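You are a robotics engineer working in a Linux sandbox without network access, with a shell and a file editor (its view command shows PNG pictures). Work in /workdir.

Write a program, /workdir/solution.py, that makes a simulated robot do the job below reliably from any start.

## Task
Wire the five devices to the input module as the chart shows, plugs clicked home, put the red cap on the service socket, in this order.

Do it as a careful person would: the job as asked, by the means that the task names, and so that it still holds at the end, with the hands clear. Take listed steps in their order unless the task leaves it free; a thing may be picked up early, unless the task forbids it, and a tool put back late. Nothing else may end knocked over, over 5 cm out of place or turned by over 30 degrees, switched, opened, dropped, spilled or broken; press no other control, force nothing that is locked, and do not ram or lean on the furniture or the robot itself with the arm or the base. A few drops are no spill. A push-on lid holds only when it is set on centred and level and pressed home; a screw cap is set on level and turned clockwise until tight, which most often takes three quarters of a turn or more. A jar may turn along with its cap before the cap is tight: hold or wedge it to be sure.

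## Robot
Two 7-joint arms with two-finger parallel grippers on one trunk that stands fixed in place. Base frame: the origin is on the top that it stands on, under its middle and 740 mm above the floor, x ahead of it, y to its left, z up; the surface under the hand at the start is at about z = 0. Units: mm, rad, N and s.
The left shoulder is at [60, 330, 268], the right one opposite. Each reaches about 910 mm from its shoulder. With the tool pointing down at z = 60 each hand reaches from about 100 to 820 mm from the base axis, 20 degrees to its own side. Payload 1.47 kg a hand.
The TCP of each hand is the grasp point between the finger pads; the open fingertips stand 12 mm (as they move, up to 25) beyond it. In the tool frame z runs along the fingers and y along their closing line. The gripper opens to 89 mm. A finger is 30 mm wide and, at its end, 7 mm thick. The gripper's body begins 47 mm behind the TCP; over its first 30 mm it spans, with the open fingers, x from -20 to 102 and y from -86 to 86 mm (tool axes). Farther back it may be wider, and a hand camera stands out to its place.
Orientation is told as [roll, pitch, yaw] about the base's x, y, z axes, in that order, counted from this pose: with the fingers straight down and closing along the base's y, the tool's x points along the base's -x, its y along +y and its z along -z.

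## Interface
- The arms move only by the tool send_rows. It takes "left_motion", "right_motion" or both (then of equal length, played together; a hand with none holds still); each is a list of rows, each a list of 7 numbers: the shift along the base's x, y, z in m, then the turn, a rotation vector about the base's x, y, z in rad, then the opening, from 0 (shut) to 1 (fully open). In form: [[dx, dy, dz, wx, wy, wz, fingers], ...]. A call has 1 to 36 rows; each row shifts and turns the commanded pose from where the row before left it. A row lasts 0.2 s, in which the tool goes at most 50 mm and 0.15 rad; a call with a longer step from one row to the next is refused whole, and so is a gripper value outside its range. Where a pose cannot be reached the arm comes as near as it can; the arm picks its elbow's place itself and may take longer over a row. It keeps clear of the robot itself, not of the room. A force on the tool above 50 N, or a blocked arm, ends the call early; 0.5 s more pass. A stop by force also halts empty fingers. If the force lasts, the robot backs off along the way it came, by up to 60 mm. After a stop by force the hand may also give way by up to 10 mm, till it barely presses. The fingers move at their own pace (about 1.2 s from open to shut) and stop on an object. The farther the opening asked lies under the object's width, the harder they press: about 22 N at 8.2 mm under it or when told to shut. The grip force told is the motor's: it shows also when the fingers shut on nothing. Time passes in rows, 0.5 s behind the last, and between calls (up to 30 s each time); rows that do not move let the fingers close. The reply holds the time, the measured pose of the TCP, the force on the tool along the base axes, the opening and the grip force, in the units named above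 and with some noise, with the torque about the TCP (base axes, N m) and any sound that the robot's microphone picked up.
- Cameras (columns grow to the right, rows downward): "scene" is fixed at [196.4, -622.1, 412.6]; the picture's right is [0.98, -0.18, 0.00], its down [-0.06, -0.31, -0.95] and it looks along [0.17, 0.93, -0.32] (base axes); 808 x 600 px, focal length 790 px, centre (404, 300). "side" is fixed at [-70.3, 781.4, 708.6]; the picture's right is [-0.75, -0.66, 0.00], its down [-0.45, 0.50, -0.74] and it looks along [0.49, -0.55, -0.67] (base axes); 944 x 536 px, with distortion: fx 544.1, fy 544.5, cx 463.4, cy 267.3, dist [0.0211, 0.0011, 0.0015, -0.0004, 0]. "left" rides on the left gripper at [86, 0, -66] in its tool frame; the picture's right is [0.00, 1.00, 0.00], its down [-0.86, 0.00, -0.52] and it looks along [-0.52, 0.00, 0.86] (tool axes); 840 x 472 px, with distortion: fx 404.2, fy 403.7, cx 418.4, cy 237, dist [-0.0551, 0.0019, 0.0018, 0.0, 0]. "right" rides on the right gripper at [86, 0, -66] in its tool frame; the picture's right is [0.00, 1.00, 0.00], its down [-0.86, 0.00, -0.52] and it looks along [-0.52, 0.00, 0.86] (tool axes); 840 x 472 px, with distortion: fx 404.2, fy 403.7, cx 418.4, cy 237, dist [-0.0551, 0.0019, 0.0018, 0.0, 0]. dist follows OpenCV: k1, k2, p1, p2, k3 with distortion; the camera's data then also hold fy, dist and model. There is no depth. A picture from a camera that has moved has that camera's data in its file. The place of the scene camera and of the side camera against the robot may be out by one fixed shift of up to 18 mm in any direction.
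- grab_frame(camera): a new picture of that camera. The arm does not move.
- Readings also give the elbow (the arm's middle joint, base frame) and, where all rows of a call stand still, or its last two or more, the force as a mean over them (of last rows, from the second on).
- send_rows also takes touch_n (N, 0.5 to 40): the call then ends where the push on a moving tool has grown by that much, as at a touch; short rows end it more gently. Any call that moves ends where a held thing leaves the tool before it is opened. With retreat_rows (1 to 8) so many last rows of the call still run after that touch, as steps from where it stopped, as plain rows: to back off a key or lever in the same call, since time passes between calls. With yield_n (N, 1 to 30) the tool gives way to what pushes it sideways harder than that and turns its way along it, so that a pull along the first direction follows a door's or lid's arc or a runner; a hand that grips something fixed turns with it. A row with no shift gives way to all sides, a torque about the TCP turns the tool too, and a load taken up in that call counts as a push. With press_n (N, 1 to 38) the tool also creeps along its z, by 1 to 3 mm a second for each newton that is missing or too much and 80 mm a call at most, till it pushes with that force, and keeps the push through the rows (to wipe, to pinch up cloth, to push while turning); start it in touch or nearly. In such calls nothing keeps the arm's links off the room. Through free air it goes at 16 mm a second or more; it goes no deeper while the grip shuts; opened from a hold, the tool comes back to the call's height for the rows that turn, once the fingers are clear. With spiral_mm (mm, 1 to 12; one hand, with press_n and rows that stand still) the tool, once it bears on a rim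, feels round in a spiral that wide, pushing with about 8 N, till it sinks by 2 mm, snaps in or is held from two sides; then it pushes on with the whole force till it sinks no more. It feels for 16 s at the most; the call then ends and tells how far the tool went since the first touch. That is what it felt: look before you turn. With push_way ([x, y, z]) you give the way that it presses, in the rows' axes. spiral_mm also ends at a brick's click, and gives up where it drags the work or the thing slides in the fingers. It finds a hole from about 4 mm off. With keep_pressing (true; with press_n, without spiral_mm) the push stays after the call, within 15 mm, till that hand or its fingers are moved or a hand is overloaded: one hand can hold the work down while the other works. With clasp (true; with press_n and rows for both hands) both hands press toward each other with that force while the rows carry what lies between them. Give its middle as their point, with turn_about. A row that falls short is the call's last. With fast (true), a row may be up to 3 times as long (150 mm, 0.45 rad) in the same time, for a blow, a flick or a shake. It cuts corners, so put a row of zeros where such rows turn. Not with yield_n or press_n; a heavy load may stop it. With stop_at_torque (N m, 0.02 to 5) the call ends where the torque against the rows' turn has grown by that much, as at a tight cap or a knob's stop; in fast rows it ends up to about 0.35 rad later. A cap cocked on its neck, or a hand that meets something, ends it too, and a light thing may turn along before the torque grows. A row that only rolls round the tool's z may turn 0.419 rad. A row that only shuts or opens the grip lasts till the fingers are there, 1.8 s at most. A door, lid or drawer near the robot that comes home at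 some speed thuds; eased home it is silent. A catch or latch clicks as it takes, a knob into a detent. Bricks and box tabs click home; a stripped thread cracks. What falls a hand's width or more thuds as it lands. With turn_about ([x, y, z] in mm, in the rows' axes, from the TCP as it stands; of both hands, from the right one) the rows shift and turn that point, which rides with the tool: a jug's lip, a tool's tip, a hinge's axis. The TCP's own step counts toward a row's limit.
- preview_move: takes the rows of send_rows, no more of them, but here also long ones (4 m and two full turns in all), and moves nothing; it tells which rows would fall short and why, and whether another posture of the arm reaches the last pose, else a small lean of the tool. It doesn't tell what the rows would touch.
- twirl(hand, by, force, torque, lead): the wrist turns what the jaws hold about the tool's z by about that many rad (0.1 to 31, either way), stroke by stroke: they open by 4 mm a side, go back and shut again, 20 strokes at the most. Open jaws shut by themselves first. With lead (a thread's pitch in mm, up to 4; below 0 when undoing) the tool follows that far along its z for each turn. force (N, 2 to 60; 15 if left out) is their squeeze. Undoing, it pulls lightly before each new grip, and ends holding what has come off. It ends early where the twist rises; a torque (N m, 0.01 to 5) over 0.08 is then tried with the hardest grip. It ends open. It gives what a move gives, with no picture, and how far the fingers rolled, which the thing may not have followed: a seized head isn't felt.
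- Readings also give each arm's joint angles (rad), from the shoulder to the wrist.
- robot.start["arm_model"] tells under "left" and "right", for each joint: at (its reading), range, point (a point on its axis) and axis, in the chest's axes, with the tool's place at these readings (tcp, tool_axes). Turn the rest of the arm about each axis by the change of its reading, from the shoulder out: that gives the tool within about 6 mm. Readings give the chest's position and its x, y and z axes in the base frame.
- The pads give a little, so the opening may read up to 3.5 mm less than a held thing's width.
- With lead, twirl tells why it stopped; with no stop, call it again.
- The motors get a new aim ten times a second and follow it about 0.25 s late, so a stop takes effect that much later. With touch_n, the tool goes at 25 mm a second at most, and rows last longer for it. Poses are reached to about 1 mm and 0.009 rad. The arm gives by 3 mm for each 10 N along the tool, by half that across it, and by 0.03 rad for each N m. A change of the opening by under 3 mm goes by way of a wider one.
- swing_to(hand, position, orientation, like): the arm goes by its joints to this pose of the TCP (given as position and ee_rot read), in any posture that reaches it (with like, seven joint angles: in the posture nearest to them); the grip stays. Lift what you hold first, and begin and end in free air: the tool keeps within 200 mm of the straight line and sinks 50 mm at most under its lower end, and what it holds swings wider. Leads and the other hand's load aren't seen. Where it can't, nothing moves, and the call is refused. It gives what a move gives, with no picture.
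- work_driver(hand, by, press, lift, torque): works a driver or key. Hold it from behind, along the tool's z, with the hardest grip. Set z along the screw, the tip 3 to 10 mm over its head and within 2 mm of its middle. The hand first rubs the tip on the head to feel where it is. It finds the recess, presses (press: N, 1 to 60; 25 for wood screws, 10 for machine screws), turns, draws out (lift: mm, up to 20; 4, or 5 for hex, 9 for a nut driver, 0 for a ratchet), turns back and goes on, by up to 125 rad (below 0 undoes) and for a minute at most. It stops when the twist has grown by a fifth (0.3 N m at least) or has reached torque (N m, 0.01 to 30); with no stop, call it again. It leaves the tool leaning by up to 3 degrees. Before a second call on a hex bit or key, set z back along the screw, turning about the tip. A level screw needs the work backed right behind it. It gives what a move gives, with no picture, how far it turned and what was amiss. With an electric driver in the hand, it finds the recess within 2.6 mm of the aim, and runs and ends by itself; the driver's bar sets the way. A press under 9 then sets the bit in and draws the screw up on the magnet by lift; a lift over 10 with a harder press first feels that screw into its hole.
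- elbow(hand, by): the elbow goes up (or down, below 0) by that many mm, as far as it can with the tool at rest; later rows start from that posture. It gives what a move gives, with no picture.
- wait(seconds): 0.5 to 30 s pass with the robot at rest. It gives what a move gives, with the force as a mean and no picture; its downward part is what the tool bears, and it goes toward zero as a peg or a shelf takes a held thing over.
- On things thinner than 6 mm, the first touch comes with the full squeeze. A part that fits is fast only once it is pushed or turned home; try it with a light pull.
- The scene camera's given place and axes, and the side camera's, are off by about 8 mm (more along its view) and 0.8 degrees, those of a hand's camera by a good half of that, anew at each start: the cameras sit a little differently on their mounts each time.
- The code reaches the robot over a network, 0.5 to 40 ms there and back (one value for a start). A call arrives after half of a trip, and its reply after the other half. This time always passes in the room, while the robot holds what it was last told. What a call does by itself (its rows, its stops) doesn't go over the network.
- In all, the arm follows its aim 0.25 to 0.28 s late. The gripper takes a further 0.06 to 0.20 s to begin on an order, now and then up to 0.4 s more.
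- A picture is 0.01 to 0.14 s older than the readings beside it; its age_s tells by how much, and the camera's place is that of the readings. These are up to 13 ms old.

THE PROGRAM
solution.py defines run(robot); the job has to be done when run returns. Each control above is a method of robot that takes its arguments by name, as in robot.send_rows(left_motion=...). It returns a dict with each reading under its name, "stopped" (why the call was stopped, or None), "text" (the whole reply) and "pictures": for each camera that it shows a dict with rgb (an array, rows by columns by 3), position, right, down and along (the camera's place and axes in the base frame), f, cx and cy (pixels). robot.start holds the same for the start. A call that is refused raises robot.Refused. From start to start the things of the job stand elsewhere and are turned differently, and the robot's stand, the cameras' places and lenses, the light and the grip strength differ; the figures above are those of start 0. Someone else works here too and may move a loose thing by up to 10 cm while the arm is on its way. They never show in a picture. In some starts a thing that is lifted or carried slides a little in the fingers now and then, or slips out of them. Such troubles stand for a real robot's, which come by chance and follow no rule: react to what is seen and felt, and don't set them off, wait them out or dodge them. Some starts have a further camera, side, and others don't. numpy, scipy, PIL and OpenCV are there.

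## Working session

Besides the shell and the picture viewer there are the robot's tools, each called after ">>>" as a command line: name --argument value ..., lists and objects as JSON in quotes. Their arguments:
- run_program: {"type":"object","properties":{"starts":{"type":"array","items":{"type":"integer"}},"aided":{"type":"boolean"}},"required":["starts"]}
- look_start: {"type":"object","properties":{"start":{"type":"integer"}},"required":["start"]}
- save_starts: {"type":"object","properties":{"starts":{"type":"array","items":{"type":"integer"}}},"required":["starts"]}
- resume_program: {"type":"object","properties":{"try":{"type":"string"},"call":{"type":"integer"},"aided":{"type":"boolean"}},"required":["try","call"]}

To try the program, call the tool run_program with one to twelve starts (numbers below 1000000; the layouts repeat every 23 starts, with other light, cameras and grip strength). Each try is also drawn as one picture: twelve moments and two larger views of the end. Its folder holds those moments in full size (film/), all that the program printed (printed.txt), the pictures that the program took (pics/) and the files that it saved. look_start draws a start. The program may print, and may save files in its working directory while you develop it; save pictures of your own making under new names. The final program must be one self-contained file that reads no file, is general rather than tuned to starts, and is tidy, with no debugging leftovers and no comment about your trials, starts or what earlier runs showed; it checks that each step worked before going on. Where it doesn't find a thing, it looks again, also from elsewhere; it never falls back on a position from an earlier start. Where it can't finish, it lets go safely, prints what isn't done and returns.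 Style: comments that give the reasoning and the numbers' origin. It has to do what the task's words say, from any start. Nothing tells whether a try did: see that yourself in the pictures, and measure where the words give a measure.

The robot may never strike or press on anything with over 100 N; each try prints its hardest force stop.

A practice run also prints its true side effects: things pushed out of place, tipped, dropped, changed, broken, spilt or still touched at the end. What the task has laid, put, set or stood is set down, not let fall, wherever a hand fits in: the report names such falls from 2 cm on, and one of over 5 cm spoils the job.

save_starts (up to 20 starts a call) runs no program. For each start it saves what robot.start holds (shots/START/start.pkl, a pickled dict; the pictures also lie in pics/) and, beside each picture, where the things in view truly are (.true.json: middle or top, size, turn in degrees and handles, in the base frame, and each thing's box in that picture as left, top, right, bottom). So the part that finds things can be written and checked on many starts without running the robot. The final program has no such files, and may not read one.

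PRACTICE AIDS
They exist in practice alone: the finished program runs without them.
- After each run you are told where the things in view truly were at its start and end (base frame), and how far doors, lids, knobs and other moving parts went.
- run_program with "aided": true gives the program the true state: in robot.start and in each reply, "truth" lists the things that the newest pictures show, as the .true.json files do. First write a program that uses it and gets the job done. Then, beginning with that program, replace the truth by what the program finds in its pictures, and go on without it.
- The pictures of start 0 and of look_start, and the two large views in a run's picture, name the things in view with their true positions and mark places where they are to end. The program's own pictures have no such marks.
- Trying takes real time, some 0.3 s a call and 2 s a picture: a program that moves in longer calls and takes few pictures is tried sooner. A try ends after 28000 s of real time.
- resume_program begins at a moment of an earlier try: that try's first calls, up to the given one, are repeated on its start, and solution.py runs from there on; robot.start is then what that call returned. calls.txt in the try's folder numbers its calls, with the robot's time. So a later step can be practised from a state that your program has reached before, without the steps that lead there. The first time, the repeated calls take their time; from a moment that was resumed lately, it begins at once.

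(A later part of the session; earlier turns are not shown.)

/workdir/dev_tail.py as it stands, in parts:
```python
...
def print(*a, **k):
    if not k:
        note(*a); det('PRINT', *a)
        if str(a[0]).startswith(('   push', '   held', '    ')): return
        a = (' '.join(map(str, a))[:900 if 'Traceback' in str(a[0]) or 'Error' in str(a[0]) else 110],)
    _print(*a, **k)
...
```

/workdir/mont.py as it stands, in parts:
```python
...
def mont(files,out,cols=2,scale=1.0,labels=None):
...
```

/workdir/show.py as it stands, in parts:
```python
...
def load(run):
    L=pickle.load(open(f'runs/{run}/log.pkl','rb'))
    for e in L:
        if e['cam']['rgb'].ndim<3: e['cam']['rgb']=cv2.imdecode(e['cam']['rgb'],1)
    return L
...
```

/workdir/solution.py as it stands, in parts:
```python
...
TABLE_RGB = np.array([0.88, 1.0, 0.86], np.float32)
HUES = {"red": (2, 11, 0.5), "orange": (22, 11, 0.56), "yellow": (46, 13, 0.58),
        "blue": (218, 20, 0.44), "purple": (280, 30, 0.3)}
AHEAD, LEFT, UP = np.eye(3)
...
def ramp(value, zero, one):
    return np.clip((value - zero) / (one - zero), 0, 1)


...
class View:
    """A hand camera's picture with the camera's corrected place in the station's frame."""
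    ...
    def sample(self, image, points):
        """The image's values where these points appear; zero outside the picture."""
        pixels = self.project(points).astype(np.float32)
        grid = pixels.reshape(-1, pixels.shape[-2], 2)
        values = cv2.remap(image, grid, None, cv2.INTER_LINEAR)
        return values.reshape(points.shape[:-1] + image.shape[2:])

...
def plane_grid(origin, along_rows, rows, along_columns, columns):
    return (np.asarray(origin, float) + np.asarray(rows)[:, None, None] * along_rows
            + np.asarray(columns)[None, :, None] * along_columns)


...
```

View /workdir/runs/029_start106/film.png

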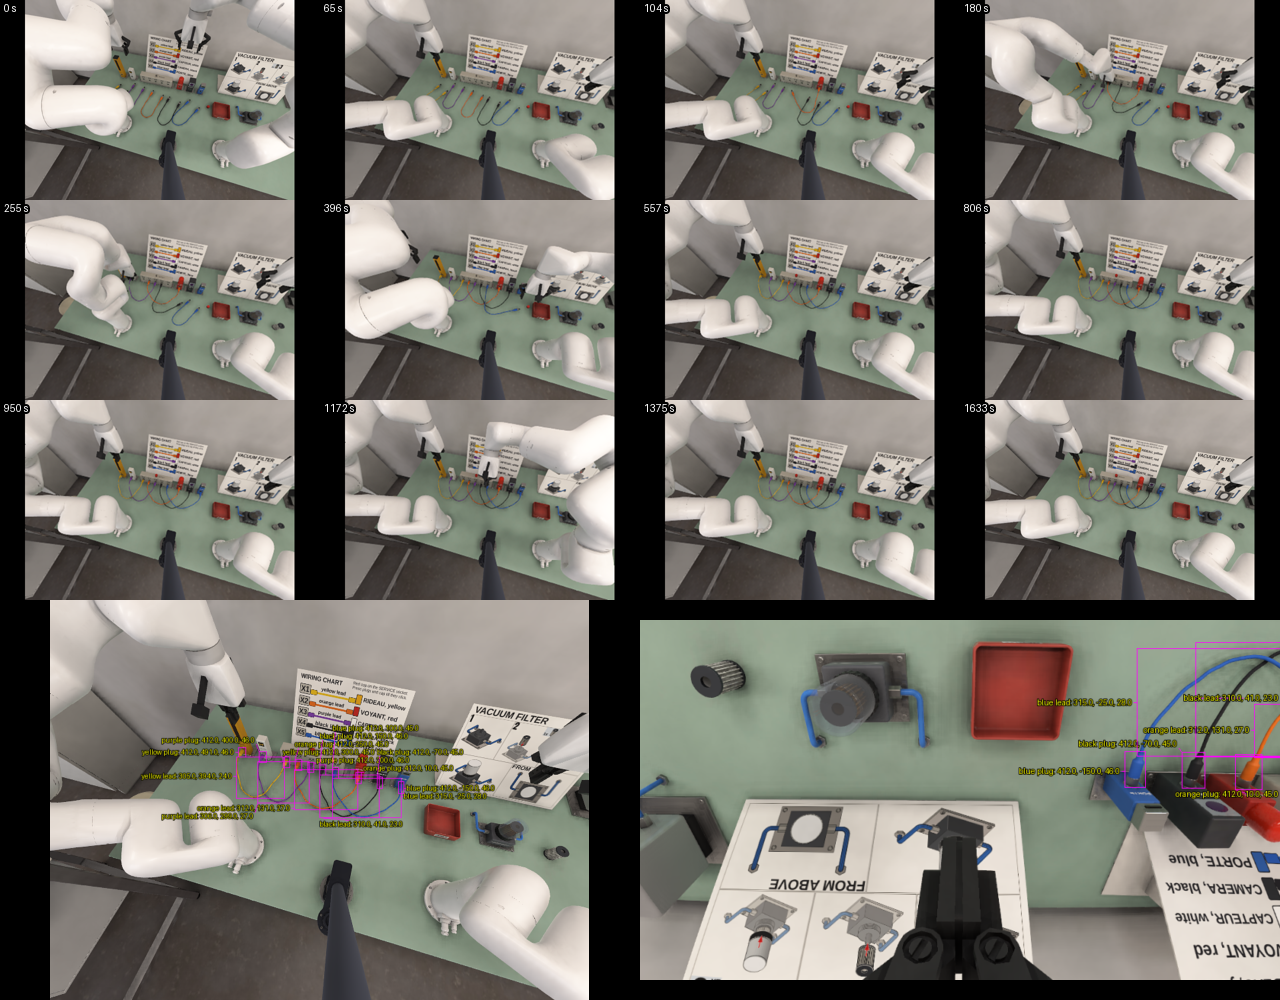

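```bash
cd /workdir && sed -n 40,75p runs/029_start106/calls.txt | tr '\n' ';'; ls runs/029_start106/pics/*.png | sed -n 1,40p | xargs -n1 basename | tr '\n' ' '; cat mont.py | head -30; cat runs/029_start106/pics/041_right.json 2>/dev/null | head -50
```

```text
40 43.7 s grab_frame;41 45.9 s send_rows;42 45.9 s grab_frame;43 64.7 s send_rows;44 66.6 s swing_to;45 66.6 s preview_move;46 69.9 s send_rows;47 69.9 s grab_frame;48 71.3 s send_rows;49 71.3 s grab_frame;50 78.8 s preview_move;51 80.6 s send_rows;52 80.6 s grab_frame;53 83.0 s send_rows;54 85.7 s send_rows;55 86.8 s send_rows;56 89.5 s send_rows;57 89.5 s grab_frame;58 91.8 s send_rows;59 95.3 s send_rows;60 96.5 s send_rows;61 97.8 s send_rows;62 99.5 s send_rows;63 103.6 s send_rows;64 103.6 s preview_move;65 106.1 s send_rows;66 106.1 s grab_frame;67 107.5 s send_rows;68 107.5 s grab_frame;69 114.0 s preview_move;70 115.8 s send_rows;71 115.8 s grab_frame;72 118.2 s send_rows;73 121.3 s send_rows;74 122.5 s send_rows;75 125.0 s send_rows;000_left.png 000_right.png 000_scene.png 000_side.png 006_left.png 010_left.png 013_left.png 016_left.png 019_left.png 021_left.png 023_left.png 028_right.png 032_right.png 035_right.png 038_right.png 042_right.png 044_right.png 046_right.png 049_right.png 056_right.png 058_right.png 062_right.png 068_right.png 080_left.png 082_left.png 086_left.png 092_left.png 1001_right.png 1003_right.png 1006_right.png 1008_right.png 1010_right.png 1013_left.png 1015_left.png 1017_left.png 1020_left.png 1022_left.png 1024_left.png 1027_right.png 1029_right.png import sys,cv2,numpy as np
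def mont(files,out,cols=2,scale=1.0,labels=None):
    ims=[cv2.imread(f) if isinstance(f,str) else f for f in files]
    ims=[cv2.resize(i,None,fx=scale,fy=scale,interpolation=cv2.INTER_AREA if scale<1 else cv2.INTER_CUBIC) for i in ims]
    h=max(i.shape[0] for i in ims);w=max(i.shape[1] for i in ims)
    rows=(len(ims)+cols-1)//cols
    M=np.zeros((rows*h,cols*w,3),np.uint8)
    for k,i in enumerate(ims):
        r,c=divmod(k,cols)
        M[r*h:r*h+i.shape[0],c*w:c*w+i.shape[1]]=i
        t=labels[k] if labels else (files[k][-28:] if isinstance(files[k],str) else str(k))
        cv2.putText(M,str(t),(c*w+4,r*h+16),0,0.5,(0,255,255),1,cv2.LINE_AA)
    cv2.imwrite(out,M)
if __name__=='__main__':
    mont(sys.argv[4:],sys.argv[1],int(sys.argv[2]),float(sys.argv[3]))
```

```bash
cd /workdir && P=runs/029_start106/pics; python3 mont.py v/a.png 2 0.8 $P/044_right.png $P/046_right.png $P/049_right.png $P/056_right.png $P/062_right.png $P/068_right.png; P=runs/029_start104/pics;  python3 mont.py v/b.png 2 0.6 $P/022_left.png $P/025_left.png $P/027_left.png $P/047_right.png $P/049_right.png $P/051_right.png
```

```text
(no output)
```

View /workdir/v/a.png

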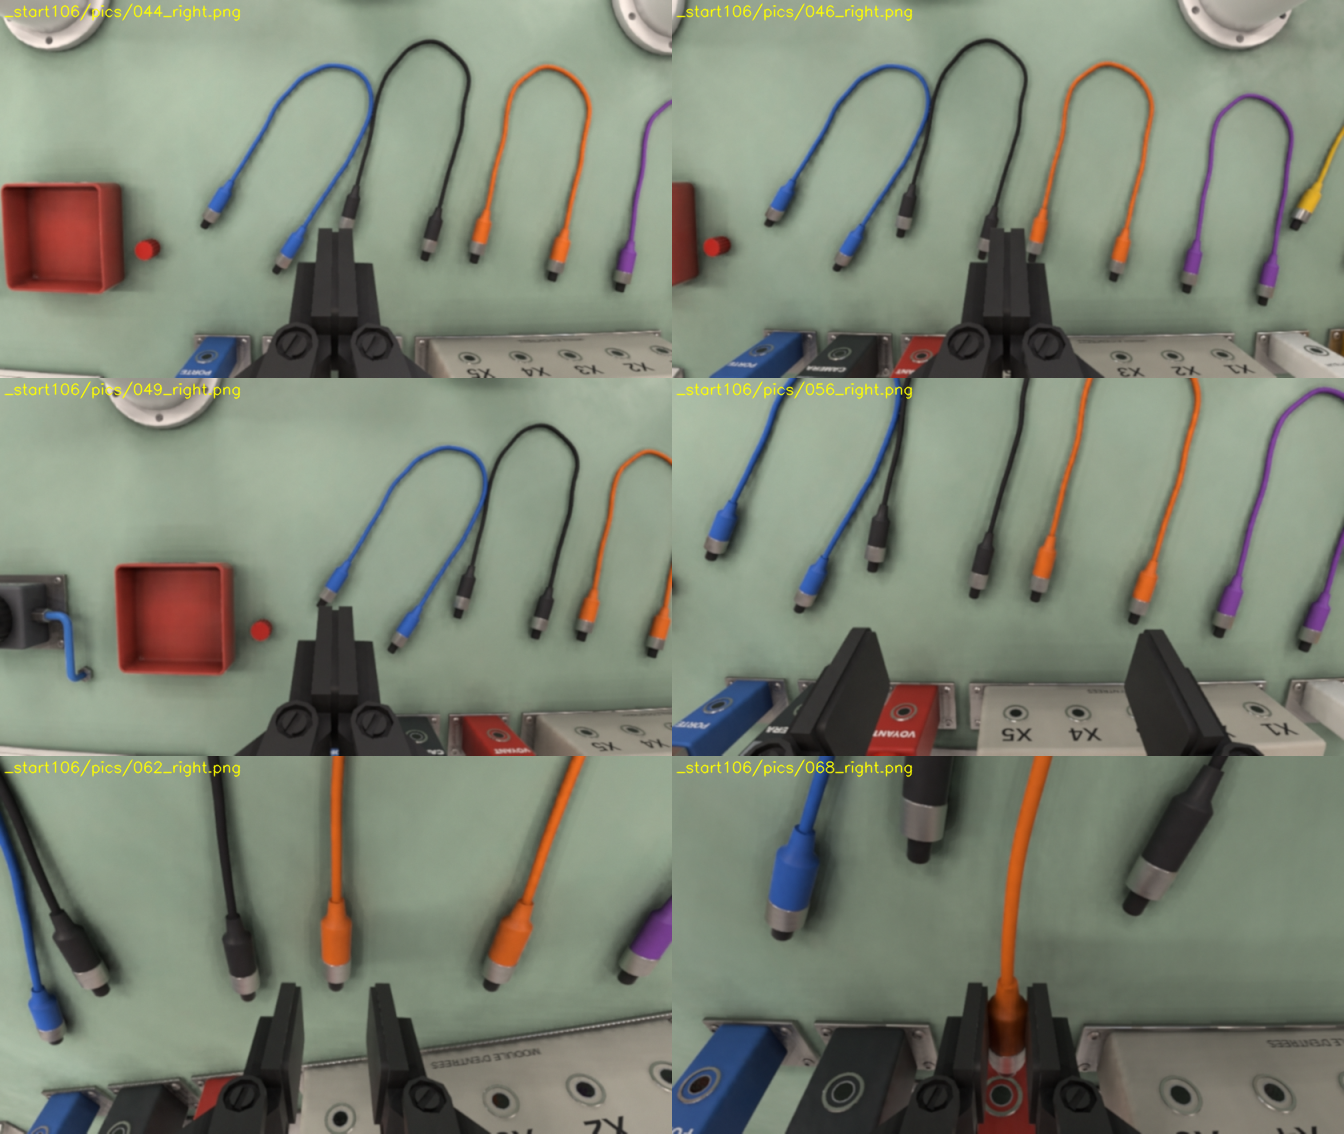

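View /workdir/v/b.png

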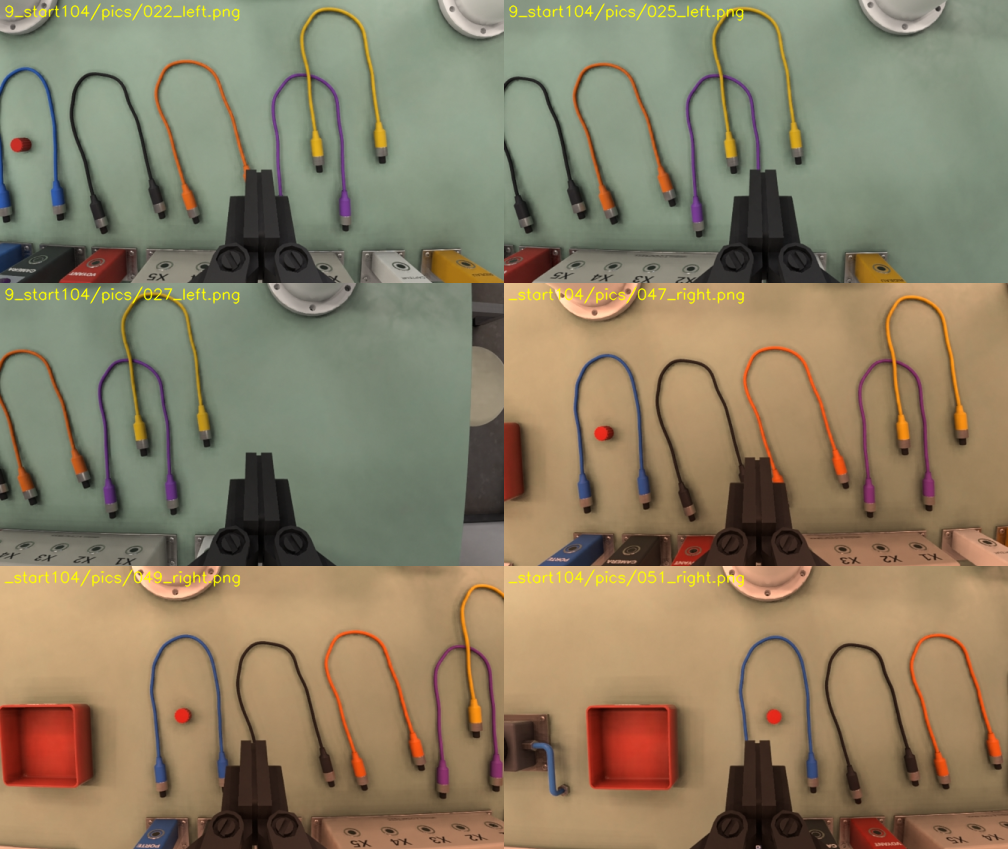

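```bash
cd /workdir && awk '$2>440 && $2<600' runs/029_start106/calls.txt | awk '{printf "%s:%s:%s ", $1,$2,substr($4,1,4)}'; echo; ls runs/029_start106/pics/*.png | xargs -n1 basename | awk -F_ '$1>290 && $1<420' | sort -n | tr '\n' ' '
```

```text
248:441.2:send 249:441.3:grab 250:442.6:send 251:442.6:grab 252:445.7:send 253:452.0:swin 254:453.7:send 255:453.7:grab 256:455.0:send 257:455.0:grab 258:457.4:send 259:457.4:prev 260:459.4:send 261:459.4:grab 262:460.7:send 263:460.7:grab 264:464.5:prev 265:464.5:prev 266:467.4:send 267:467.4:grab 268:469.8:send 269:472.3:send 270:473.4:send 271:481.1:send 272:481.8:send 273:481.8:grab 274:483.6:send 275:501.7:send 276:503.2:send 277:504.4:send 278:505.1:send 279:505.9:send 280:506.6:send 281:507.7:send 282:508.6:send 283:511.7:swin 284:513.8:send 285:513.8:grab 286:515.4:send 287:515.4:grab 288:516.9:send 289:516.9:grab 290:520.4:send 291:526.8:swin 292:528.5:send 293:528.5:grab 294:529.8:send 295:529.8:grab 296:531.4:send 297:531.4:grab 298:536.6:send 299:538.3:send 300:538.3:grab 301:539.7:send 302:539.7:grab 303:541.4:send 304:541.4:grab 305:543.5:send 306:546.6:send 307:546.6:grab 308:548.1:send 309:548.1:grab 310:549.7:send 311:549.7:grab 312:556.7:send 313:559.4:send 314:559.4:grab 315:560.9:send 316:561.0:grab 317:562.5:send 318:562.5:grab 319:565.8:send 320:568.3:send 321:568.3:grab 322:569.8:send 323:569.8:grab 324:571.4:send 325:571.4:grab 326:576.3:send 327:578.0:send 328:578.0:grab 329:580.3:send 330:580.3:grab 331:581.9:send 332:581.9:grab 333:584.1:send 334:587.0:send 335:587.0:grab 336:588.6:send 337:588.6:grab 338:590.1:send 339:590.1:grab 340:596.0:send 341:597.1:swin 342:599.4:send 343:599.4:grab 
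293_left.png 295_left.png 299_right.png 301_right.png 306_right.png 312_right.png 325_right.png 327_right.png 329_right.png 334_left.png 336_left.png 338_left.png 341_left.png 343_left.png 345_left.png 348_right.png 350_right.png 352_right.png 356_right.png 358_right.png 360_right.png 363_left.png 365_left.png 367_left.png 370_left.png 372_left.png 374_left.png 378_right.png 380_right.png 382_right.png 386_right.png 388_right.png 390_right.png 393_left.png 395_left.png 397_left.png 400_left.png 403_left.png 405_left.png 408_right.png 410_right.png 412_right.png 415_right.png 417_right.png 419_right.png 
```

```bash
cd /workdir && P=runs/029_start106/pics; python3 mont.py v/a.png 2 0.8 $P/299_right.png $P/301_right.png $P/306_right.png $P/312_right.png $P/325_right.png $P/329_right.png; ls runs/029_start106/film; ls $P | grep -E '^3[12]'
```

```text
00_0s.png
01_65s.png
02_104s.png
03_180s.png
04_255s.png
05_396s.png
06_557s.png
07_806s.png
08_950s.png
09_1172s.png
10_1375s.png
11_1633s.png
312_right.json
312_right.png
325_right.json
325_right.png
327_right.json
327_right.png
329_right.json
329_right.png
```

View /workdir/v/a.png

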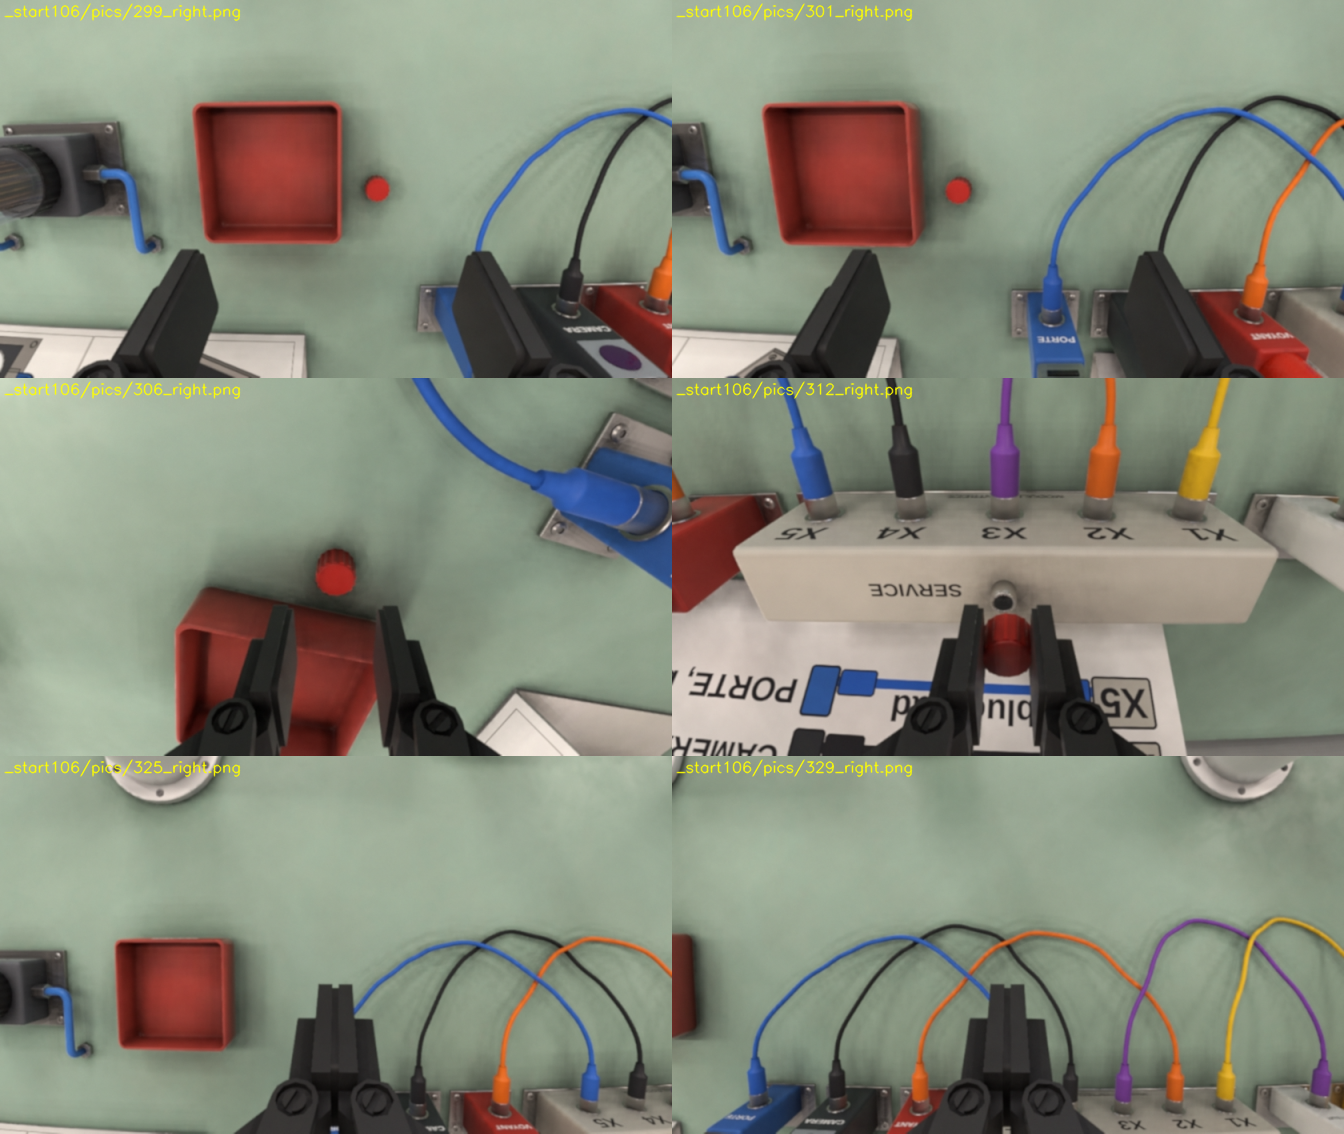

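```bash
cd /workdir && python3 -c "
import cv2
a=cv2.imread('runs/029_start106/film/11_1633s.png'); print(a.shape)
b=cv2.imread('runs/029_start106/film/05_396s.png')
h,w=a.shape[:2]
c=lambda i: cv2.resize(i[int(.15*h):int(.6*h), int(.35*w):int(.8*w)],None,fx=2,fy=2,interpolation=cv2.INTER_CUBIC)
cv2.imwrite('v/a.png', cv2.hconcat([c(b),c(a)]))
"; grep -l "clicked" runs/02[3-8]*/sum.txt | wc -l; grep -h -A3 ">> check_cap" runs/028_start{52,53}/detail.txt | cut -c1-200
```

```text
(400, 640, 3)
34
>> check_cap clicked True
   r 478.7 [-19.9  -0.4 139.6] e [ 0.1 -0.4 -0.4] f [-1.4  0.3  0.4] o 60.3  
   pic 67 check_cap
   fit_cap 1 [22.  -0.2 93.3] 90 0.95 moved [ 0.  -0.2  0. ]
--
>> check_cap clicked True
   r 648.2 [-20.6  -0.1 140.9] e [-0.6 -0.1  0.9] f [ 0.3 -0.4 -1. ] o 60.4  
   pic 80 check_cap
   fit_cap 1 [22.   0.2 93.2] 90 0.99 moved [ 0.   0.2 -0.1]
```

View /workdir/v/a.png

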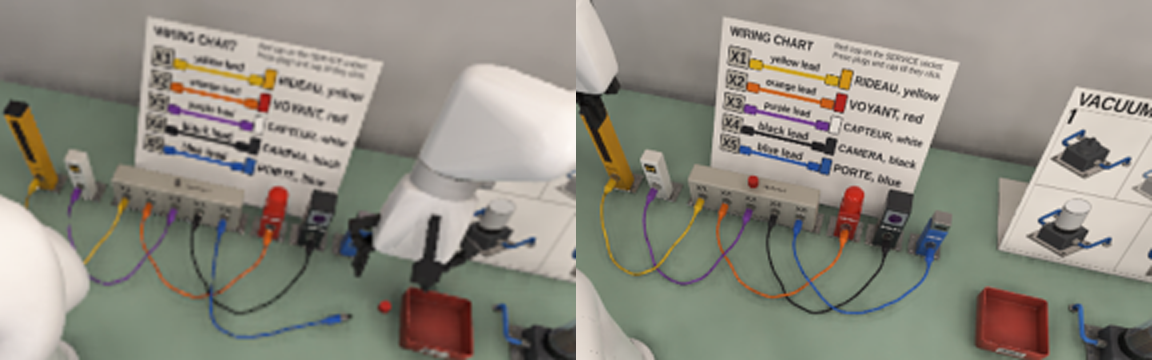

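>>> save_starts --starts '[1000,1001,1002,1003,1004,1005,1006,1007,1008,1009,1010,1011,1012,1013,1014,1015,1016,1017,1018,1019]'

```text
shots/1000: start.pkl, pics/000_scene.true.json, pics/000_right.true.json, pics/000_left.true.json, pics/000_side.true.json
shots/1001: start.pkl, pics/000_scene.true.json, pics/000_right.true.json, pics/000_left.true.json, pics/000_side.true.json
shots/1002: start.pkl, pics/000_scene.true.json, pics/000_right.true.json, pics/000_left.true.json, pics/000_side.true.json
shots/1003: start.pkl, pics/000_scene.true.json, pics/000_right.true.json, pics/000_left.true.json, pics/000_side.true.json
shots/1004: start.pkl, pics/000_scene.true.json, pics/000_right.true.json, pics/000_left.true.json, pics/000_side.true.json
shots/1005: start.pkl, pics/000_scene.true.json, pics/000_right.true.json, pics/000_left.true.json, pics/000_side.true.json
shots/1006: start.pkl, pics/000_scene.true.json, pics/000_right.true.json, pics/000_left.true.json, pics/000_side.true.json
shots/1007: start.pkl, pics/000_scene.true.json, pics/000_right.true.json, pics/000_left.true.json, pics/000_side.true.json
shots/1008: start.pkl, pics/000_scene.true.json, pics/000_right.true.json, pics/000_left.true.json, pics/000_side.true.json
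shots/1009: start.pkl, pics/000_scene.true.json, pics/000_right.true.json, pics/000_left.true.json, pics/000_side.true.json
shots/1010: start.pkl, pics/000_scene.true.json, pics/000_right.true.json, pics/000_left.true.json, pics/000_side.true.json
shots/1011: start.pkl, pics/000_scene.true.json, pics/000_right.true.json, pics/000_left.true.json, pics/000_side.true.json
shots/1012: start.pkl, pics/000_scene.true.json, pics/000_right.true.json, pics/000_left.true.json, pics/000_side.true.json
shots/1013: start.pkl, pics/000_scene.true.json, pics/000_right.true.json, pics/000_left.true.json, pics/000_side.true.json
shots/1014: start.pkl, pics/000_scene.true.json, pics/000_right.true.json, pics/000_left.true.json, pics/000_side.true.json
shots/1015: start.pkl, pics/000_scene.true.json, pics/000_right.true.json, pics/000_left.true.json, pics/000_side.true.json
shots/1016: start.pkl, pics/000_scene.true.json, pics/000_right.true.json, pics/000_left.true.json, pics/000_side.true.json
shots/1017: start.pkl, pics/000_scene.true.json, pics/000_right.true.json, pics/000_left.true.json, pics/000_side.true.json
shots/1018: start.pkl, pics/000_scene.true.json, pics/000_right.true.json, pics/000_left.true.json, pics/000_side.true.json
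shots/1019: start.pkl, pics/000_scene.true.json, pics/000_right.true.json, pics/000_left.true.json, pics/000_side.true.json
```

```bash
cd /workdir; ls shots/1000 shots/1000/pics; du -sh shots/1000
```

```text
shots/1000:
pics
start.pkl

shots/1000/pics:
000_left.json
000_left.png
000_left.true.json
000_right.json
000_right.png
000_right.true.json
000_scene.json
000_scene.png
000_scene.true.json
000_side.json
000_side.png
000_side.true.json
7.3M	shots/1000
```

```bash
cd /workdir && cat > t_cast.py <<'E'
import cv2, numpy as np, glob, json, re, sys
def table_px(png):
    c=json.load(open(png[:-4]+'.json')); im=cv2.imread(png)[...,::-1]
    if 'position' not in c: return None
    eye=np.array(c['position']); A=np.array([c['right'],c['down'],c['along']]).T
    g=np.array([(x,y,0) for x in range(180,420,6) for y in range(-350,600,6)],float)
    q=(g-eye)@A; ok=q[:,2]>10; q=q[ok]
    u=(q[:,:2]/q[:,2:]*c['f']+(c['cx'],c['cy'])).round().astype(int)
    ok=(u[:,0]>0)&(u[:,0]<im.shape[1])&(u[:,1]>0)&(u[:,1]<im.shape[0]*0.5)
    if ok.sum()<50: return None
    return np.median(im[u[ok,1],u[ok,0]],0), im
if __name__=='__main__':
    rows=[]
    for d in sorted(glob.glob('shots/*'))+sorted(glob.glob('runs/02[3-9]*')):
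        for h in ('left','right'):
            r=table_px(f'{d}/pics/000_{h}.png')
            if r is not None: rows.append((d,h,*r[0]))
    a=np.array([r[2:] for r in rows]); print(len(a))
    rg,bg=a[:,0]/a[:,1],a[:,2]/a[:,1]
    for n,v in (('r/g',rg),('b/g',bg),('g',a[:,1])):
        print(n,np.percentile(v,[0,2,10,50,90,98,100]).round(2))
        o=np.argsort(v)
        print('  lo',[(rows[k][0][-9:],rows[k][1][0],round(v[k],2)) for k in o[:4]]); print('  hi',[(rows[k][0][-9:],rows[k][1][0],round(v[k],2)) for k in o[-4:]])
E
cat shots/1000/pics/000_left.json | tr -d ' \n' | cut -c1-400; echo; python3 t_cast.py
```

```text
{"position":[295.1,477.8,407.4],"right":[-0.0007,1.0,0.0011],"down":[0.8556,-0.0001,0.5177],"along":[0.5177,0.0013,-0.8556],"f":404.2,"cx":418.4,"cy":237.0,"fy":403.7,"dist":[-0.0551,0.0019,0.0018,0.0,0],"model":"radial","age_s":0.092}
Traceback (most recent call last):
  File "/workdir/t_cast.py", line 16, in <module>
    r=table_px(f'{d}/pics/000_{h}.png')
  File "/workdir/t_cast.py", line 3, in table_px
    c=json.load(open(png[:-4]+'.json')); im=cv2.imread(png)[...,::-1]
                ~~~~^^^^^^^^^^^^^^^^^^
FileNotFoundError: [Errno 2] No such file or directory: 'runs/025_start30/pics/000_left.json'
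```

```bash
cd /workdir && sed -i "s/    c=json.load(open(png\[:-4\]+'.json')); im/    if not __import__('os').path.exists(png): return None\n    c=json.load(open(png[:-4]+'.json')); im/" t_cast.py && python3 t_cast.py
```

```text
178
r/g [0.82 0.84 0.86 0.9  0.93 0.96 1.22]
  lo [('4_start35', 'l', np.float64(0.82)), ('3_start27', 'l', np.float64(0.83)), ('4_start28', 'l', np.float64(0.84)), ('8_start53', 'r', np.float64(0.84))]
  hi [('shots/4', 'r', np.float64(0.96)), ('hots/1014', 'r', np.float64(0.97)), ('hots/1010', 'l', np.float64(1.01)), ('_start104', 'r', np.float64(1.22))]
b/g [0.72 0.82 0.84 0.87 0.89 0.91 0.93]
  lo [('_start104', 'r', np.float64(0.72)), ('hots/1010', 'l', np.float64(0.8)), ('4_start30', 'r', np.float64(0.81)), ('shots/18', 'r', np.float64(0.81))]
  hi [('4_start35', 'l', np.float64(0.92)), ('8_start53', 'r', np.float64(0.92)), ('hots/1016', 'l', np.float64(0.93)), ('4_start35', 'r', np.float64(0.93))]
g [ 99.   106.62 120.   136.5  152.6  168.46 197.  ]
  lo [('hots/1019', 'r', np.float64(99.0)), ('_start103', 'l', np.float64(103.0)), ('shots/15', 'l', np.float64(104.0)), ('_start109', 'l', np.float64(105.0))]
  hi [('8_start76', 'l', np.float64(169.0)), ('hots/1002', 'l', np.float64(174.0)), ('shots/9', 'l', np.float64(190.0)), ('3_start41', 'r', np.float64(197.0))]
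```

>>> save_starts --starts '[1020,1021,1022,1023,1024,1025,1026,1027,1028,1029,1030,1031,1032,1033,1034,1035,1036,1037,1038,1039]'

```text
shots/1020: start.pkl, pics/000_scene.true.json, pics/000_right.true.json, pics/000_left.true.json, pics/000_side.true.json
shots/1021: start.pkl, pics/000_scene.true.json, pics/000_right.true.json, pics/000_left.true.json, pics/000_side.true.json
shots/1022: start.pkl, pics/000_scene.true.json, pics/000_right.true.json, pics/000_left.true.json, pics/000_side.true.json
shots/1023: start.pkl, pics/000_scene.true.json, pics/000_right.true.json, pics/000_left.true.json, pics/000_side.true.json
shots/1024: start.pkl, pics/000_scene.true.json, pics/000_right.true.json, pics/000_left.true.json, pics/000_side.true.json
shots/1025: start.pkl, pics/000_scene.true.json, pics/000_right.true.json, pics/000_left.true.json, pics/000_side.true.json
shots/1026: start.pkl, pics/000_scene.true.json, pics/000_right.true.json, pics/000_left.true.json, pics/000_side.true.json
shots/1027: start.pkl, pics/000_scene.true.json, pics/000_right.true.json, pics/000_left.true.json, pics/000_side.true.json
shots/1028: start.pkl, pics/000_scene.true.json, pics/000_right.true.json, pics/000_left.true.json, pics/000_side.true.json
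shots/1029: start.pkl, pics/000_scene.true.json, pics/000_right.true.json, pics/000_left.true.json, pics/000_side.true.json
shots/1030: start.pkl, pics/000_scene.true.json, pics/000_right.true.json, pics/000_left.true.json, pics/000_side.true.json
shots/1031: start.pkl, pics/000_scene.true.json, pics/000_right.true.json, pics/000_left.true.json, pics/000_side.true.json
shots/1032: start.pkl, pics/000_scene.true.json, pics/000_right.true.json, pics/000_left.true.json, pics/000_side.true.json
shots/1033: start.pkl, pics/000_scene.true.json, pics/000_right.true.json, pics/000_left.true.json, pics/000_side.true.json
shots/1034: start.pkl, pics/000_scene.true.json, pics/000_right.true.json, pics/000_left.true.json, pics/000_side.true.json
shots/1035: start.pkl, pics/000_scene.true.json, pics/000_right.true.json, pics/000_left.true.json, pics/000_side.true.json
shots/1036: start.pkl, pics/000_scene.true.json, pics/000_right.true.json, pics/000_left.true.json, pics/000_side.true.json
shots/1037: start.pkl, pics/000_scene.true.json, pics/000_right.true.json, pics/000_left.true.json, pics/000_side.true.json
shots/1038: start.pkl, pics/000_scene.true.json, pics/000_right.true.json, pics/000_left.true.json, pics/000_side.true.json
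shots/1039: start.pkl, pics/000_scene.true.json, pics/000_right.true.json, pics/000_left.true.json, pics/000_side.true.json
```

>>> save_starts --starts '[1040,1041,1042,1043,1044,1045,1046,1047,1048,1049,1050,1051,1052,1053,1054,1055,1056,1057,1058,1059]'

```text
shots/1040: start.pkl, pics/000_scene.true.json, pics/000_right.true.json, pics/000_left.true.json, pics/000_side.true.json
shots/1041: start.pkl, pics/000_scene.true.json, pics/000_right.true.json, pics/000_left.true.json, pics/000_side.true.json
shots/1042: start.pkl, pics/000_scene.true.json, pics/000_right.true.json, pics/000_left.true.json, pics/000_side.true.json
shots/1043: start.pkl, pics/000_scene.true.json, pics/000_right.true.json, pics/000_left.true.json, pics/000_side.true.json
shots/1044: start.pkl, pics/000_scene.true.json, pics/000_right.true.json, pics/000_left.true.json, pics/000_side.true.json
shots/1045: start.pkl, pics/000_scene.true.json, pics/000_right.true.json, pics/000_left.true.json, pics/000_side.true.json
shots/1046: start.pkl, pics/000_scene.true.json, pics/000_right.true.json, pics/000_left.true.json, pics/000_side.true.json
shots/1047: start.pkl, pics/000_scene.true.json, pics/000_right.true.json, pics/000_left.true.json, pics/000_side.true.json
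shots/1048: start.pkl, pics/000_scene.true.json, pics/000_right.true.json, pics/000_left.true.json, pics/000_side.true.json
shots/1049: start.pkl, pics/000_scene.true.json, pics/000_right.true.json, pics/000_left.true.json, pics/000_side.true.json
shots/1050: start.pkl, pics/000_scene.true.json, pics/000_right.true.json, pics/000_left.true.json, pics/000_side.true.json
shots/1051: start.pkl, pics/000_scene.true.json, pics/000_right.true.json, pics/000_left.true.json, pics/000_side.true.json
shots/1052: start.pkl, pics/000_scene.true.json, pics/000_right.true.json, pics/000_left.true.json, pics/000_side.true.json
shots/1053: start.pkl, pics/000_scene.true.json, pics/000_right.true.json, pics/000_left.true.json, pics/000_side.true.json
shots/1054: start.pkl, pics/000_scene.true.json, pics/000_right.true.json, pics/000_left.true.json, pics/000_side.true.json
shots/1055: start.pkl, pics/000_scene.true.json, pics/000_right.true.json, pics/000_left.true.json, pics/000_side.true.json
shots/1056: start.pkl, pics/000_scene.true.json, pics/000_right.true.json, pics/000_left.true.json, pics/000_side.true.json
shots/1057: start.pkl, pics/000_scene.true.json, pics/000_right.true.json, pics/000_left.true.json, pics/000_side.true.json
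shots/1058: start.pkl, pics/000_scene.true.json, pics/000_right.true.json, pics/000_left.true.json, pics/000_side.true.json
shots/1059: start.pkl, pics/000_scene.true.json, pics/000_right.true.json, pics/000_left.true.json, pics/000_side.true.json
```

>>> save_starts --starts '[1060,1061,1062,1063,1064,1065,1066,1067,1068,1069,1070,1071,1072,1073,1074,1075,1076,1077,1078,1079]'

```text
shots/1060: start.pkl, pics/000_scene.true.json, pics/000_right.true.json, pics/000_left.true.json, pics/000_side.true.json
shots/1061: start.pkl, pics/000_scene.true.json, pics/000_right.true.json, pics/000_left.true.json, pics/000_side.true.json
shots/1062: start.pkl, pics/000_scene.true.json, pics/000_right.true.json, pics/000_left.true.json, pics/000_side.true.json
shots/1063: start.pkl, pics/000_scene.true.json, pics/000_right.true.json, pics/000_left.true.json, pics/000_side.true.json
shots/1064: start.pkl, pics/000_scene.true.json, pics/000_right.true.json, pics/000_left.true.json, pics/000_side.true.json
shots/1065: start.pkl, pics/000_scene.true.json, pics/000_right.true.json, pics/000_left.true.json, pics/000_side.true.json
shots/1066: start.pkl, pics/000_scene.true.json, pics/000_right.true.json, pics/000_left.true.json, pics/000_side.true.json
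shots/1067: start.pkl, pics/000_scene.true.json, pics/000_right.true.json, pics/000_left.true.json, pics/000_side.true.json
shots/1068: start.pkl, pics/000_scene.true.json, pics/000_right.true.json, pics/000_left.true.json, pics/000_side.true.json
shots/1069: start.pkl, pics/000_scene.true.json, pics/000_right.true.json, pics/000_left.true.json, pics/000_side.true.json
shots/1070: start.pkl, pics/000_scene.true.json, pics/000_right.true.json, pics/000_left.true.json, pics/000_side.true.json
shots/1071: start.pkl, pics/000_scene.true.json, pics/000_right.true.json, pics/000_left.true.json, pics/000_side.true.json
shots/1072: start.pkl, pics/000_scene.true.json, pics/000_right.true.json, pics/000_left.true.json, pics/000_side.true.json
shots/1073: start.pkl, pics/000_scene.true.json, pics/000_right.true.json, pics/000_left.true.json, pics/000_side.true.json
shots/1074: start.pkl, pics/000_scene.true.json, pics/000_right.true.json, pics/000_left.true.json, pics/000_side.true.json
shots/1075: start.pkl, pics/000_scene.true.json, pics/000_right.true.json, pics/000_left.true.json, pics/000_side.true.json
shots/1076: start.pkl, pics/000_scene.true.json, pics/000_right.true.json, pics/000_left.true.json, pics/000_side.true.json
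shots/1077: start.pkl, pics/000_scene.true.json, pics/000_right.true.json, pics/000_left.true.json, pics/000_side.true.json
shots/1078: start.pkl, pics/000_scene.true.json, pics/000_right.true.json, pics/000_left.true.json, pics/000_side.true.json
shots/1079: start.pkl, pics/000_scene.true.json, pics/000_right.true.json, pics/000_left.true.json, pics/000_side.true.json
```

>>> save_starts --starts '[1080,1081,1082,1083,1084,1085,1086,1087,1088,1089,1090,1091,1092,1093,1094,1095,1096,1097,1098,1099]'

```text
shots/1080: start.pkl, pics/000_scene.true.json, pics/000_right.true.json, pics/000_left.true.json, pics/000_side.true.json
shots/1081: start.pkl, pics/000_scene.true.json, pics/000_right.true.json, pics/000_left.true.json, pics/000_side.true.json
shots/1082: start.pkl, pics/000_scene.true.json, pics/000_right.true.json, pics/000_left.true.json, pics/000_side.true.json
shots/1083: start.pkl, pics/000_scene.true.json, pics/000_right.true.json, pics/000_left.true.json, pics/000_side.true.json
shots/1084: start.pkl, pics/000_scene.true.json, pics/000_right.true.json, pics/000_left.true.json, pics/000_side.true.json
shots/1085: start.pkl, pics/000_scene.true.json, pics/000_right.true.json, pics/000_left.true.json, pics/000_side.true.json
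shots/1086: start.pkl, pics/000_scene.true.json, pics/000_right.true.json, pics/000_left.true.json, pics/000_side.true.json
shots/1087: start.pkl, pics/000_scene.true.json, pics/000_right.true.json, pics/000_left.true.json, pics/000_side.true.json
shots/1088: start.pkl, pics/000_scene.true.json, pics/000_right.true.json, pics/000_left.true.json, pics/000_side.true.json
shots/1089: start.pkl, pics/000_scene.true.json, pics/000_right.true.json, pics/000_left.true.json, pics/000_side.true.json
shots/1090: start.pkl, pics/000_scene.true.json, pics/000_right.true.json, pics/000_left.true.json, pics/000_side.true.json
shots/1091: start.pkl, pics/000_scene.true.json, pics/000_right.true.json, pics/000_left.true.json, pics/000_side.true.json
shots/1092: start.pkl, pics/000_scene.true.json, pics/000_right.true.json, pics/000_left.true.json, pics/000_side.true.json
shots/1093: start.pkl, pics/000_scene.true.json, pics/000_right.true.json, pics/000_left.true.json, pics/000_side.true.json
shots/1094: start.pkl, pics/000_scene.true.json, pics/000_right.true.json, pics/000_left.true.json, pics/000_side.true.json
shots/1095: start.pkl, pics/000_scene.true.json, pics/000_right.true.json, pics/000_left.true.json, pics/000_side.true.json
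shots/1096: start.pkl, pics/000_scene.true.json, pics/000_right.true.json, pics/000_left.true.json, pics/000_side.true.json
shots/1097: start.pkl, pics/000_scene.true.json, pics/000_right.true.json, pics/000_left.true.json, pics/000_side.true.json
shots/1098: start.pkl, pics/000_scene.true.json, pics/000_right.true.json, pics/000_left.true.json, pics/000_side.true.json
shots/1099: start.pkl, pics/000_scene.true.json, pics/000_right.true.json, pics/000_left.true.json, pics/000_side.true.json
```

```bash
cd /workdir && python3 t_cast.py | sed 's/np.float64//g'
```

```text
337
r/g [0.82 0.85 0.87 0.9  0.93 0.96 1.22]
  lo [('hots/1059', 'r', (0.82)), ('4_start35', 'l', (0.82)), ('3_start27', 'l', (0.83)), ('4_start28', 'l', (0.84))]
  hi [('hots/1014', 'r', (0.97)), ('hots/1053', 'r', (0.99)), ('hots/1010', 'l', (1.01)), ('_start104', 'r', (1.22))]
b/g [0.72 0.82 0.84 0.86 0.89 0.91 0.93]
  lo [('_start104', 'r', (0.72)), ('hots/1010', 'l', (0.8)), ('4_start30', 'r', (0.81)), ('hots/1025', 'l', (0.81))]
  hi [('hots/1059', 'r', (0.92)), ('8_start53', 'r', (0.92)), ('hots/1016', 'l', (0.93)), ('4_start35', 'r', (0.93))]
g [ 99.   108.72 122.   137.   151.   166.56 197.  ]
  lo [('hots/1019', 'r', (99.0)), ('_start103', 'l', (103.0)), ('shots/15', 'l', (104.0)), ('_start109', 'l', (105.0))]
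  hi [('hots/1002', 'l', (174.0)), ('hots/1097', 'r', (174.0)), ('shots/9', 'l', (190.0)), ('3_start41', 'r', (197.0))]
```

```bash
cd /workdir && cat > t_q.py <<'E'
import cv2, numpy as np, glob, os
rows=[]
for d in sorted(glob.glob('shots/*'))+sorted(glob.glob('runs/02[3-9]*')):
    for h in ('left','right'):
        f=f'{d}/pics/000_{h}.png'
        if not os.path.exists(f): continue
        im=cv2.imread(f).astype(np.float32); g=im.mean(2)
        lap=np.abs(cv2.Laplacian(g,cv2.CV_32F))
        noise=np.median(lap)
        gb=cv2.GaussianBlur(g,(0,0),0.7)
        gr=lambda a: np.hypot(cv2.Sobel(a,cv2.CV_32F,1,0),cv2.Sobel(a,cv2.CV_32F,0,1))
        a,b=gr(gb),gr(cv2.GaussianBlur(g,(0,0),2.5))
        sharp=np.percentile(a,99.7)/np.percentile(b,99.7)
        dark=np.percentile(g[380:,:],5)
        rows.append((d[-9:]+h[0],noise,sharp,dark,(im.max(2)>=254).mean()))
a=np.array([r[1:] for r in rows])
for j,n in enumerate(('noise','sharp','dark','clip')):
    v=a[:,j]; o=np.argsort(v)
    print(n,np.percentile(v,[0,2,10,50,90,98,100]).round(2))
    print('  lo',[(rows[k][0],round(float(v[k]),2)) for k in o[:5]]); print('  hi',[(rows[k][0],round(float(v[k]),2)) for k in o[-5:]])
E
python3 t_q.py
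```

```text
noise [2.33 2.33 2.33 2.67 2.67 3.   3.33]
  lo [('hots/1003l', 2.33), ('hots/1099r', 2.33), ('_start102l', 2.33), ('hots/1081l', 2.33), ('hots/1052l', 2.33)]
  hi [('8_start76l', 3.0), ('hots/1062r', 3.33), ('shots/9l', 3.33), ('hots/1026r', 3.33), ('3_start41r', 3.33)]
sharp [1.89 1.98 2.14 2.56 2.93 3.08 3.31]
  lo [('hots/1057l', 1.89), ('8_start67r', 1.93), ('4_start40l', 1.93), ('4_start38l', 1.93), ('shots/17l', 1.94)]
  hi [('4_start36r', 3.12), ('3_start25r', 3.13), ('8_start56l', 3.18), ('hots/1078l', 3.25), ('hots/1096r', 3.31)]
dark [13.33 16.67 20.67 31.67 38.37 42.67 50.33]
  lo [('4_start28l', 13.33), ('3_start29r', 15.67), ('_start105l', 15.67), ('hots/1082r', 15.67), ('hots/1092r', 16.33)]
  hi [('hots/1040r', 43.67), ('hots/1026r', 44.0), ('shots/9r', 46.67), ('hots/1097r', 49.33), ('3_start41r', 50.33)]
clip [0.   0.   0.   0.   0.01 0.07 0.2 ]
  lo [('8_start64l', 0.0), ('shots/0l', 0.0), ('_start109l', 0.0), ('8_start67r', 0.0), ('8_start76r', 0.0)]
  hi [('shots/9l', 0.09), ('hots/1018r', 0.1), ('hots/1097r', 0.12), ('3_start41r', 0.19), ('hots/1062r', 0.2)]
```

```bash
cd /workdir && cat > t_wb.py <<'E'
import pickle, glob, cv2, numpy as np, collections
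import solution as S
from solution import *
out=collections.defaultdict(list)
bench = plane_grid((0,0,0), AHEAD, np.arange(-250., -8, 4), LEFT, np.arange(-450., 400, 4))
for d in sorted(glob.glob('runs/028*'))[:6]:
    for e in pickle.load(open(d+'/log.pkl','rb')):
        if e['tag']=='calibrate': continue
        c=dict(e['cam']); c['rgb']=cv2.imdecode(c['rgb'],1)
        v=View(c,e['opening'],e['cal'])
        r,g,b=v.rgb[::4,::4].reshape(-1,3).T
        t=(g>1.02*r)&(g>1.05*b)&(g>50)
        old=np.array([np.median(x[t]) for x in (r,g,b)])
        seen=v.sample(v.open_view,bench)>0.99
        new=np.median(v.sample(v.rgb,bench)[seen],0)
        q=new/old
        out[e['tag']].append((seen.sum(),q[1],q[0]/q[1],q[2]/q[1]))
np.set_printoptions(precision=3,suppress=True,linewidth=200)
for k,a in out.items():
    a=np.array(a); print(k,len(a),'n',a[:,0].min(),'gain',np.percentile(a[:,1],[0,10,50,90,100]),'r',np.percentile(a[:,2],[0,50,100]),'b',np.percentile(a[:,3],[0,50,100]))
E
python3 t_wb.py
```

```text
scan_half 36 n 6400.0 gain [0.909 0.934 0.974 1.    1.03 ] r [0.994 1.004 1.014] b [0.987 0.996 1.006]
look_over 186 n 3227.0 gain [0.89  0.962 0.984 1.    1.028] r [0.99  1.005 1.02 ] b [0.987 1.    1.013]
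pick 66 n 1820.0 gain [0.87  0.921 0.964 1.003 1.065] r [0.979 1.012 1.038] b [0.974 1.004 1.033]
plug_in 61 n 2010.0 gain [0.898 0.924 0.961 0.984 1.022] r [0.991 1.013 1.041] b [0.987 1.006 1.027]
check_wiring 36 n 3559.0 gain [0.962 0.972 0.986 1.007 1.022] r [0.999 1.009 1.022] b [0.99  1.005 1.019]
pick_cap 12 n 1288.0 gain [0.892 0.939 0.981 1.    1.014] r [0.978 1.001 1.017] b [0.995 1.    1.018]
put_cap_on 6 n 1425.0 gain [0.982 0.983 0.988 1.    1.008] r [1.007 1.008 1.019] b [0.999 1.004 1.008]
check_cap 6 n 1251.0 gain [0.969 0.972 0.983 0.997 1.01 ] r [0.98  1.007 1.016] b [0.997 1.002 1.007]
look_at_cap 2 n 4029.0 gain [0.918 0.92  0.928 0.936 0.938] r [0.993 0.996 0.999] b [0.991 0.994 0.997]
```

```bash
cd /workdir && cat > t_c104.py <<'E'
import cv2, numpy as np
from solution import TABLE_RGB, HUES, ramp
from mont import mont
ims=[]
for f in ('047_right','022_left'):
    rgb=cv2.imread(f'runs/029_start104/pics/{f}.png')[...,::-1].copy()
    t=np.median(rgb[:380:4,::4].reshape(-1,3),0); print(f,t)
    bal=(rgb*(TABLE_RGB/t)).astype(np.float32)
    h,s,v=cv2.split(cv2.cvtColor(cv2.GaussianBlur(bal,(0,0),0.6),cv2.COLOR_RGB2HSV))
    m=(s>0.6)|((s>0.4)&(h>180)); m[400:]=False; m[:,:40]=False
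    hist,e=np.histogram(h[m],np.r_[0:70:3,200:320:8])
    print(' '.join(f'{int(a)}:{n}' for a,n in zip(e,hist) if n>8))
    print('clipped',(rgb[m].max(1)>=253).mean())
    ims.append((np.clip(bal*150,0,255)).astype(np.uint8)[...,::-1])
    viz=np.zeros_like(bal)
    for n,c in dict(red=(0,0,255),orange=(0,128,255),yellow=(0,255,255),blue=(255,0,0),purple=(255,0,200)).items():
        mid,st,ed=HUES[n]
        viz+=(ramp(np.abs((h-mid+180)%360-180),1.3*st,.8*st)*ramp(s*v/(v+.02),ed-.19,ed+.19))[...,None]*c
    red, green, blue = cv2.split(cv2.GaussianBlur(bal, (0, 0), 0.8))
    greenness = (green - (red + blue) / 2) / (green + 0.05)
    viz+=(ramp(v, 0.8, 0.36) * ramp(greenness, 0.11, 0.055) * ramp(s * v, 0.17, 0.1))[...,None]*(160,160,160)
    ims.append(np.clip(viz,0,255).astype(np.uint8))
mont(ims,'v/a.png',2,0.8,labels=['']*4)
E
python3 t_c104.py
```

```text
047_right [168. 138. 101.]
3:365 6:140 9:45 12:23 21:961 24:2075 27:137 42:11 45:3060 48:791 208:495 216:3232 272:840 280:2033 288:53
clipped 0.01049611643691834
022_left [140.  155.  134.5]
3:112 6:59 9:13 21:2215 24:753 27:10 42:52 45:3474 48:214 208:446 216:1447 272:1854 280:428
clipped 0.0
```

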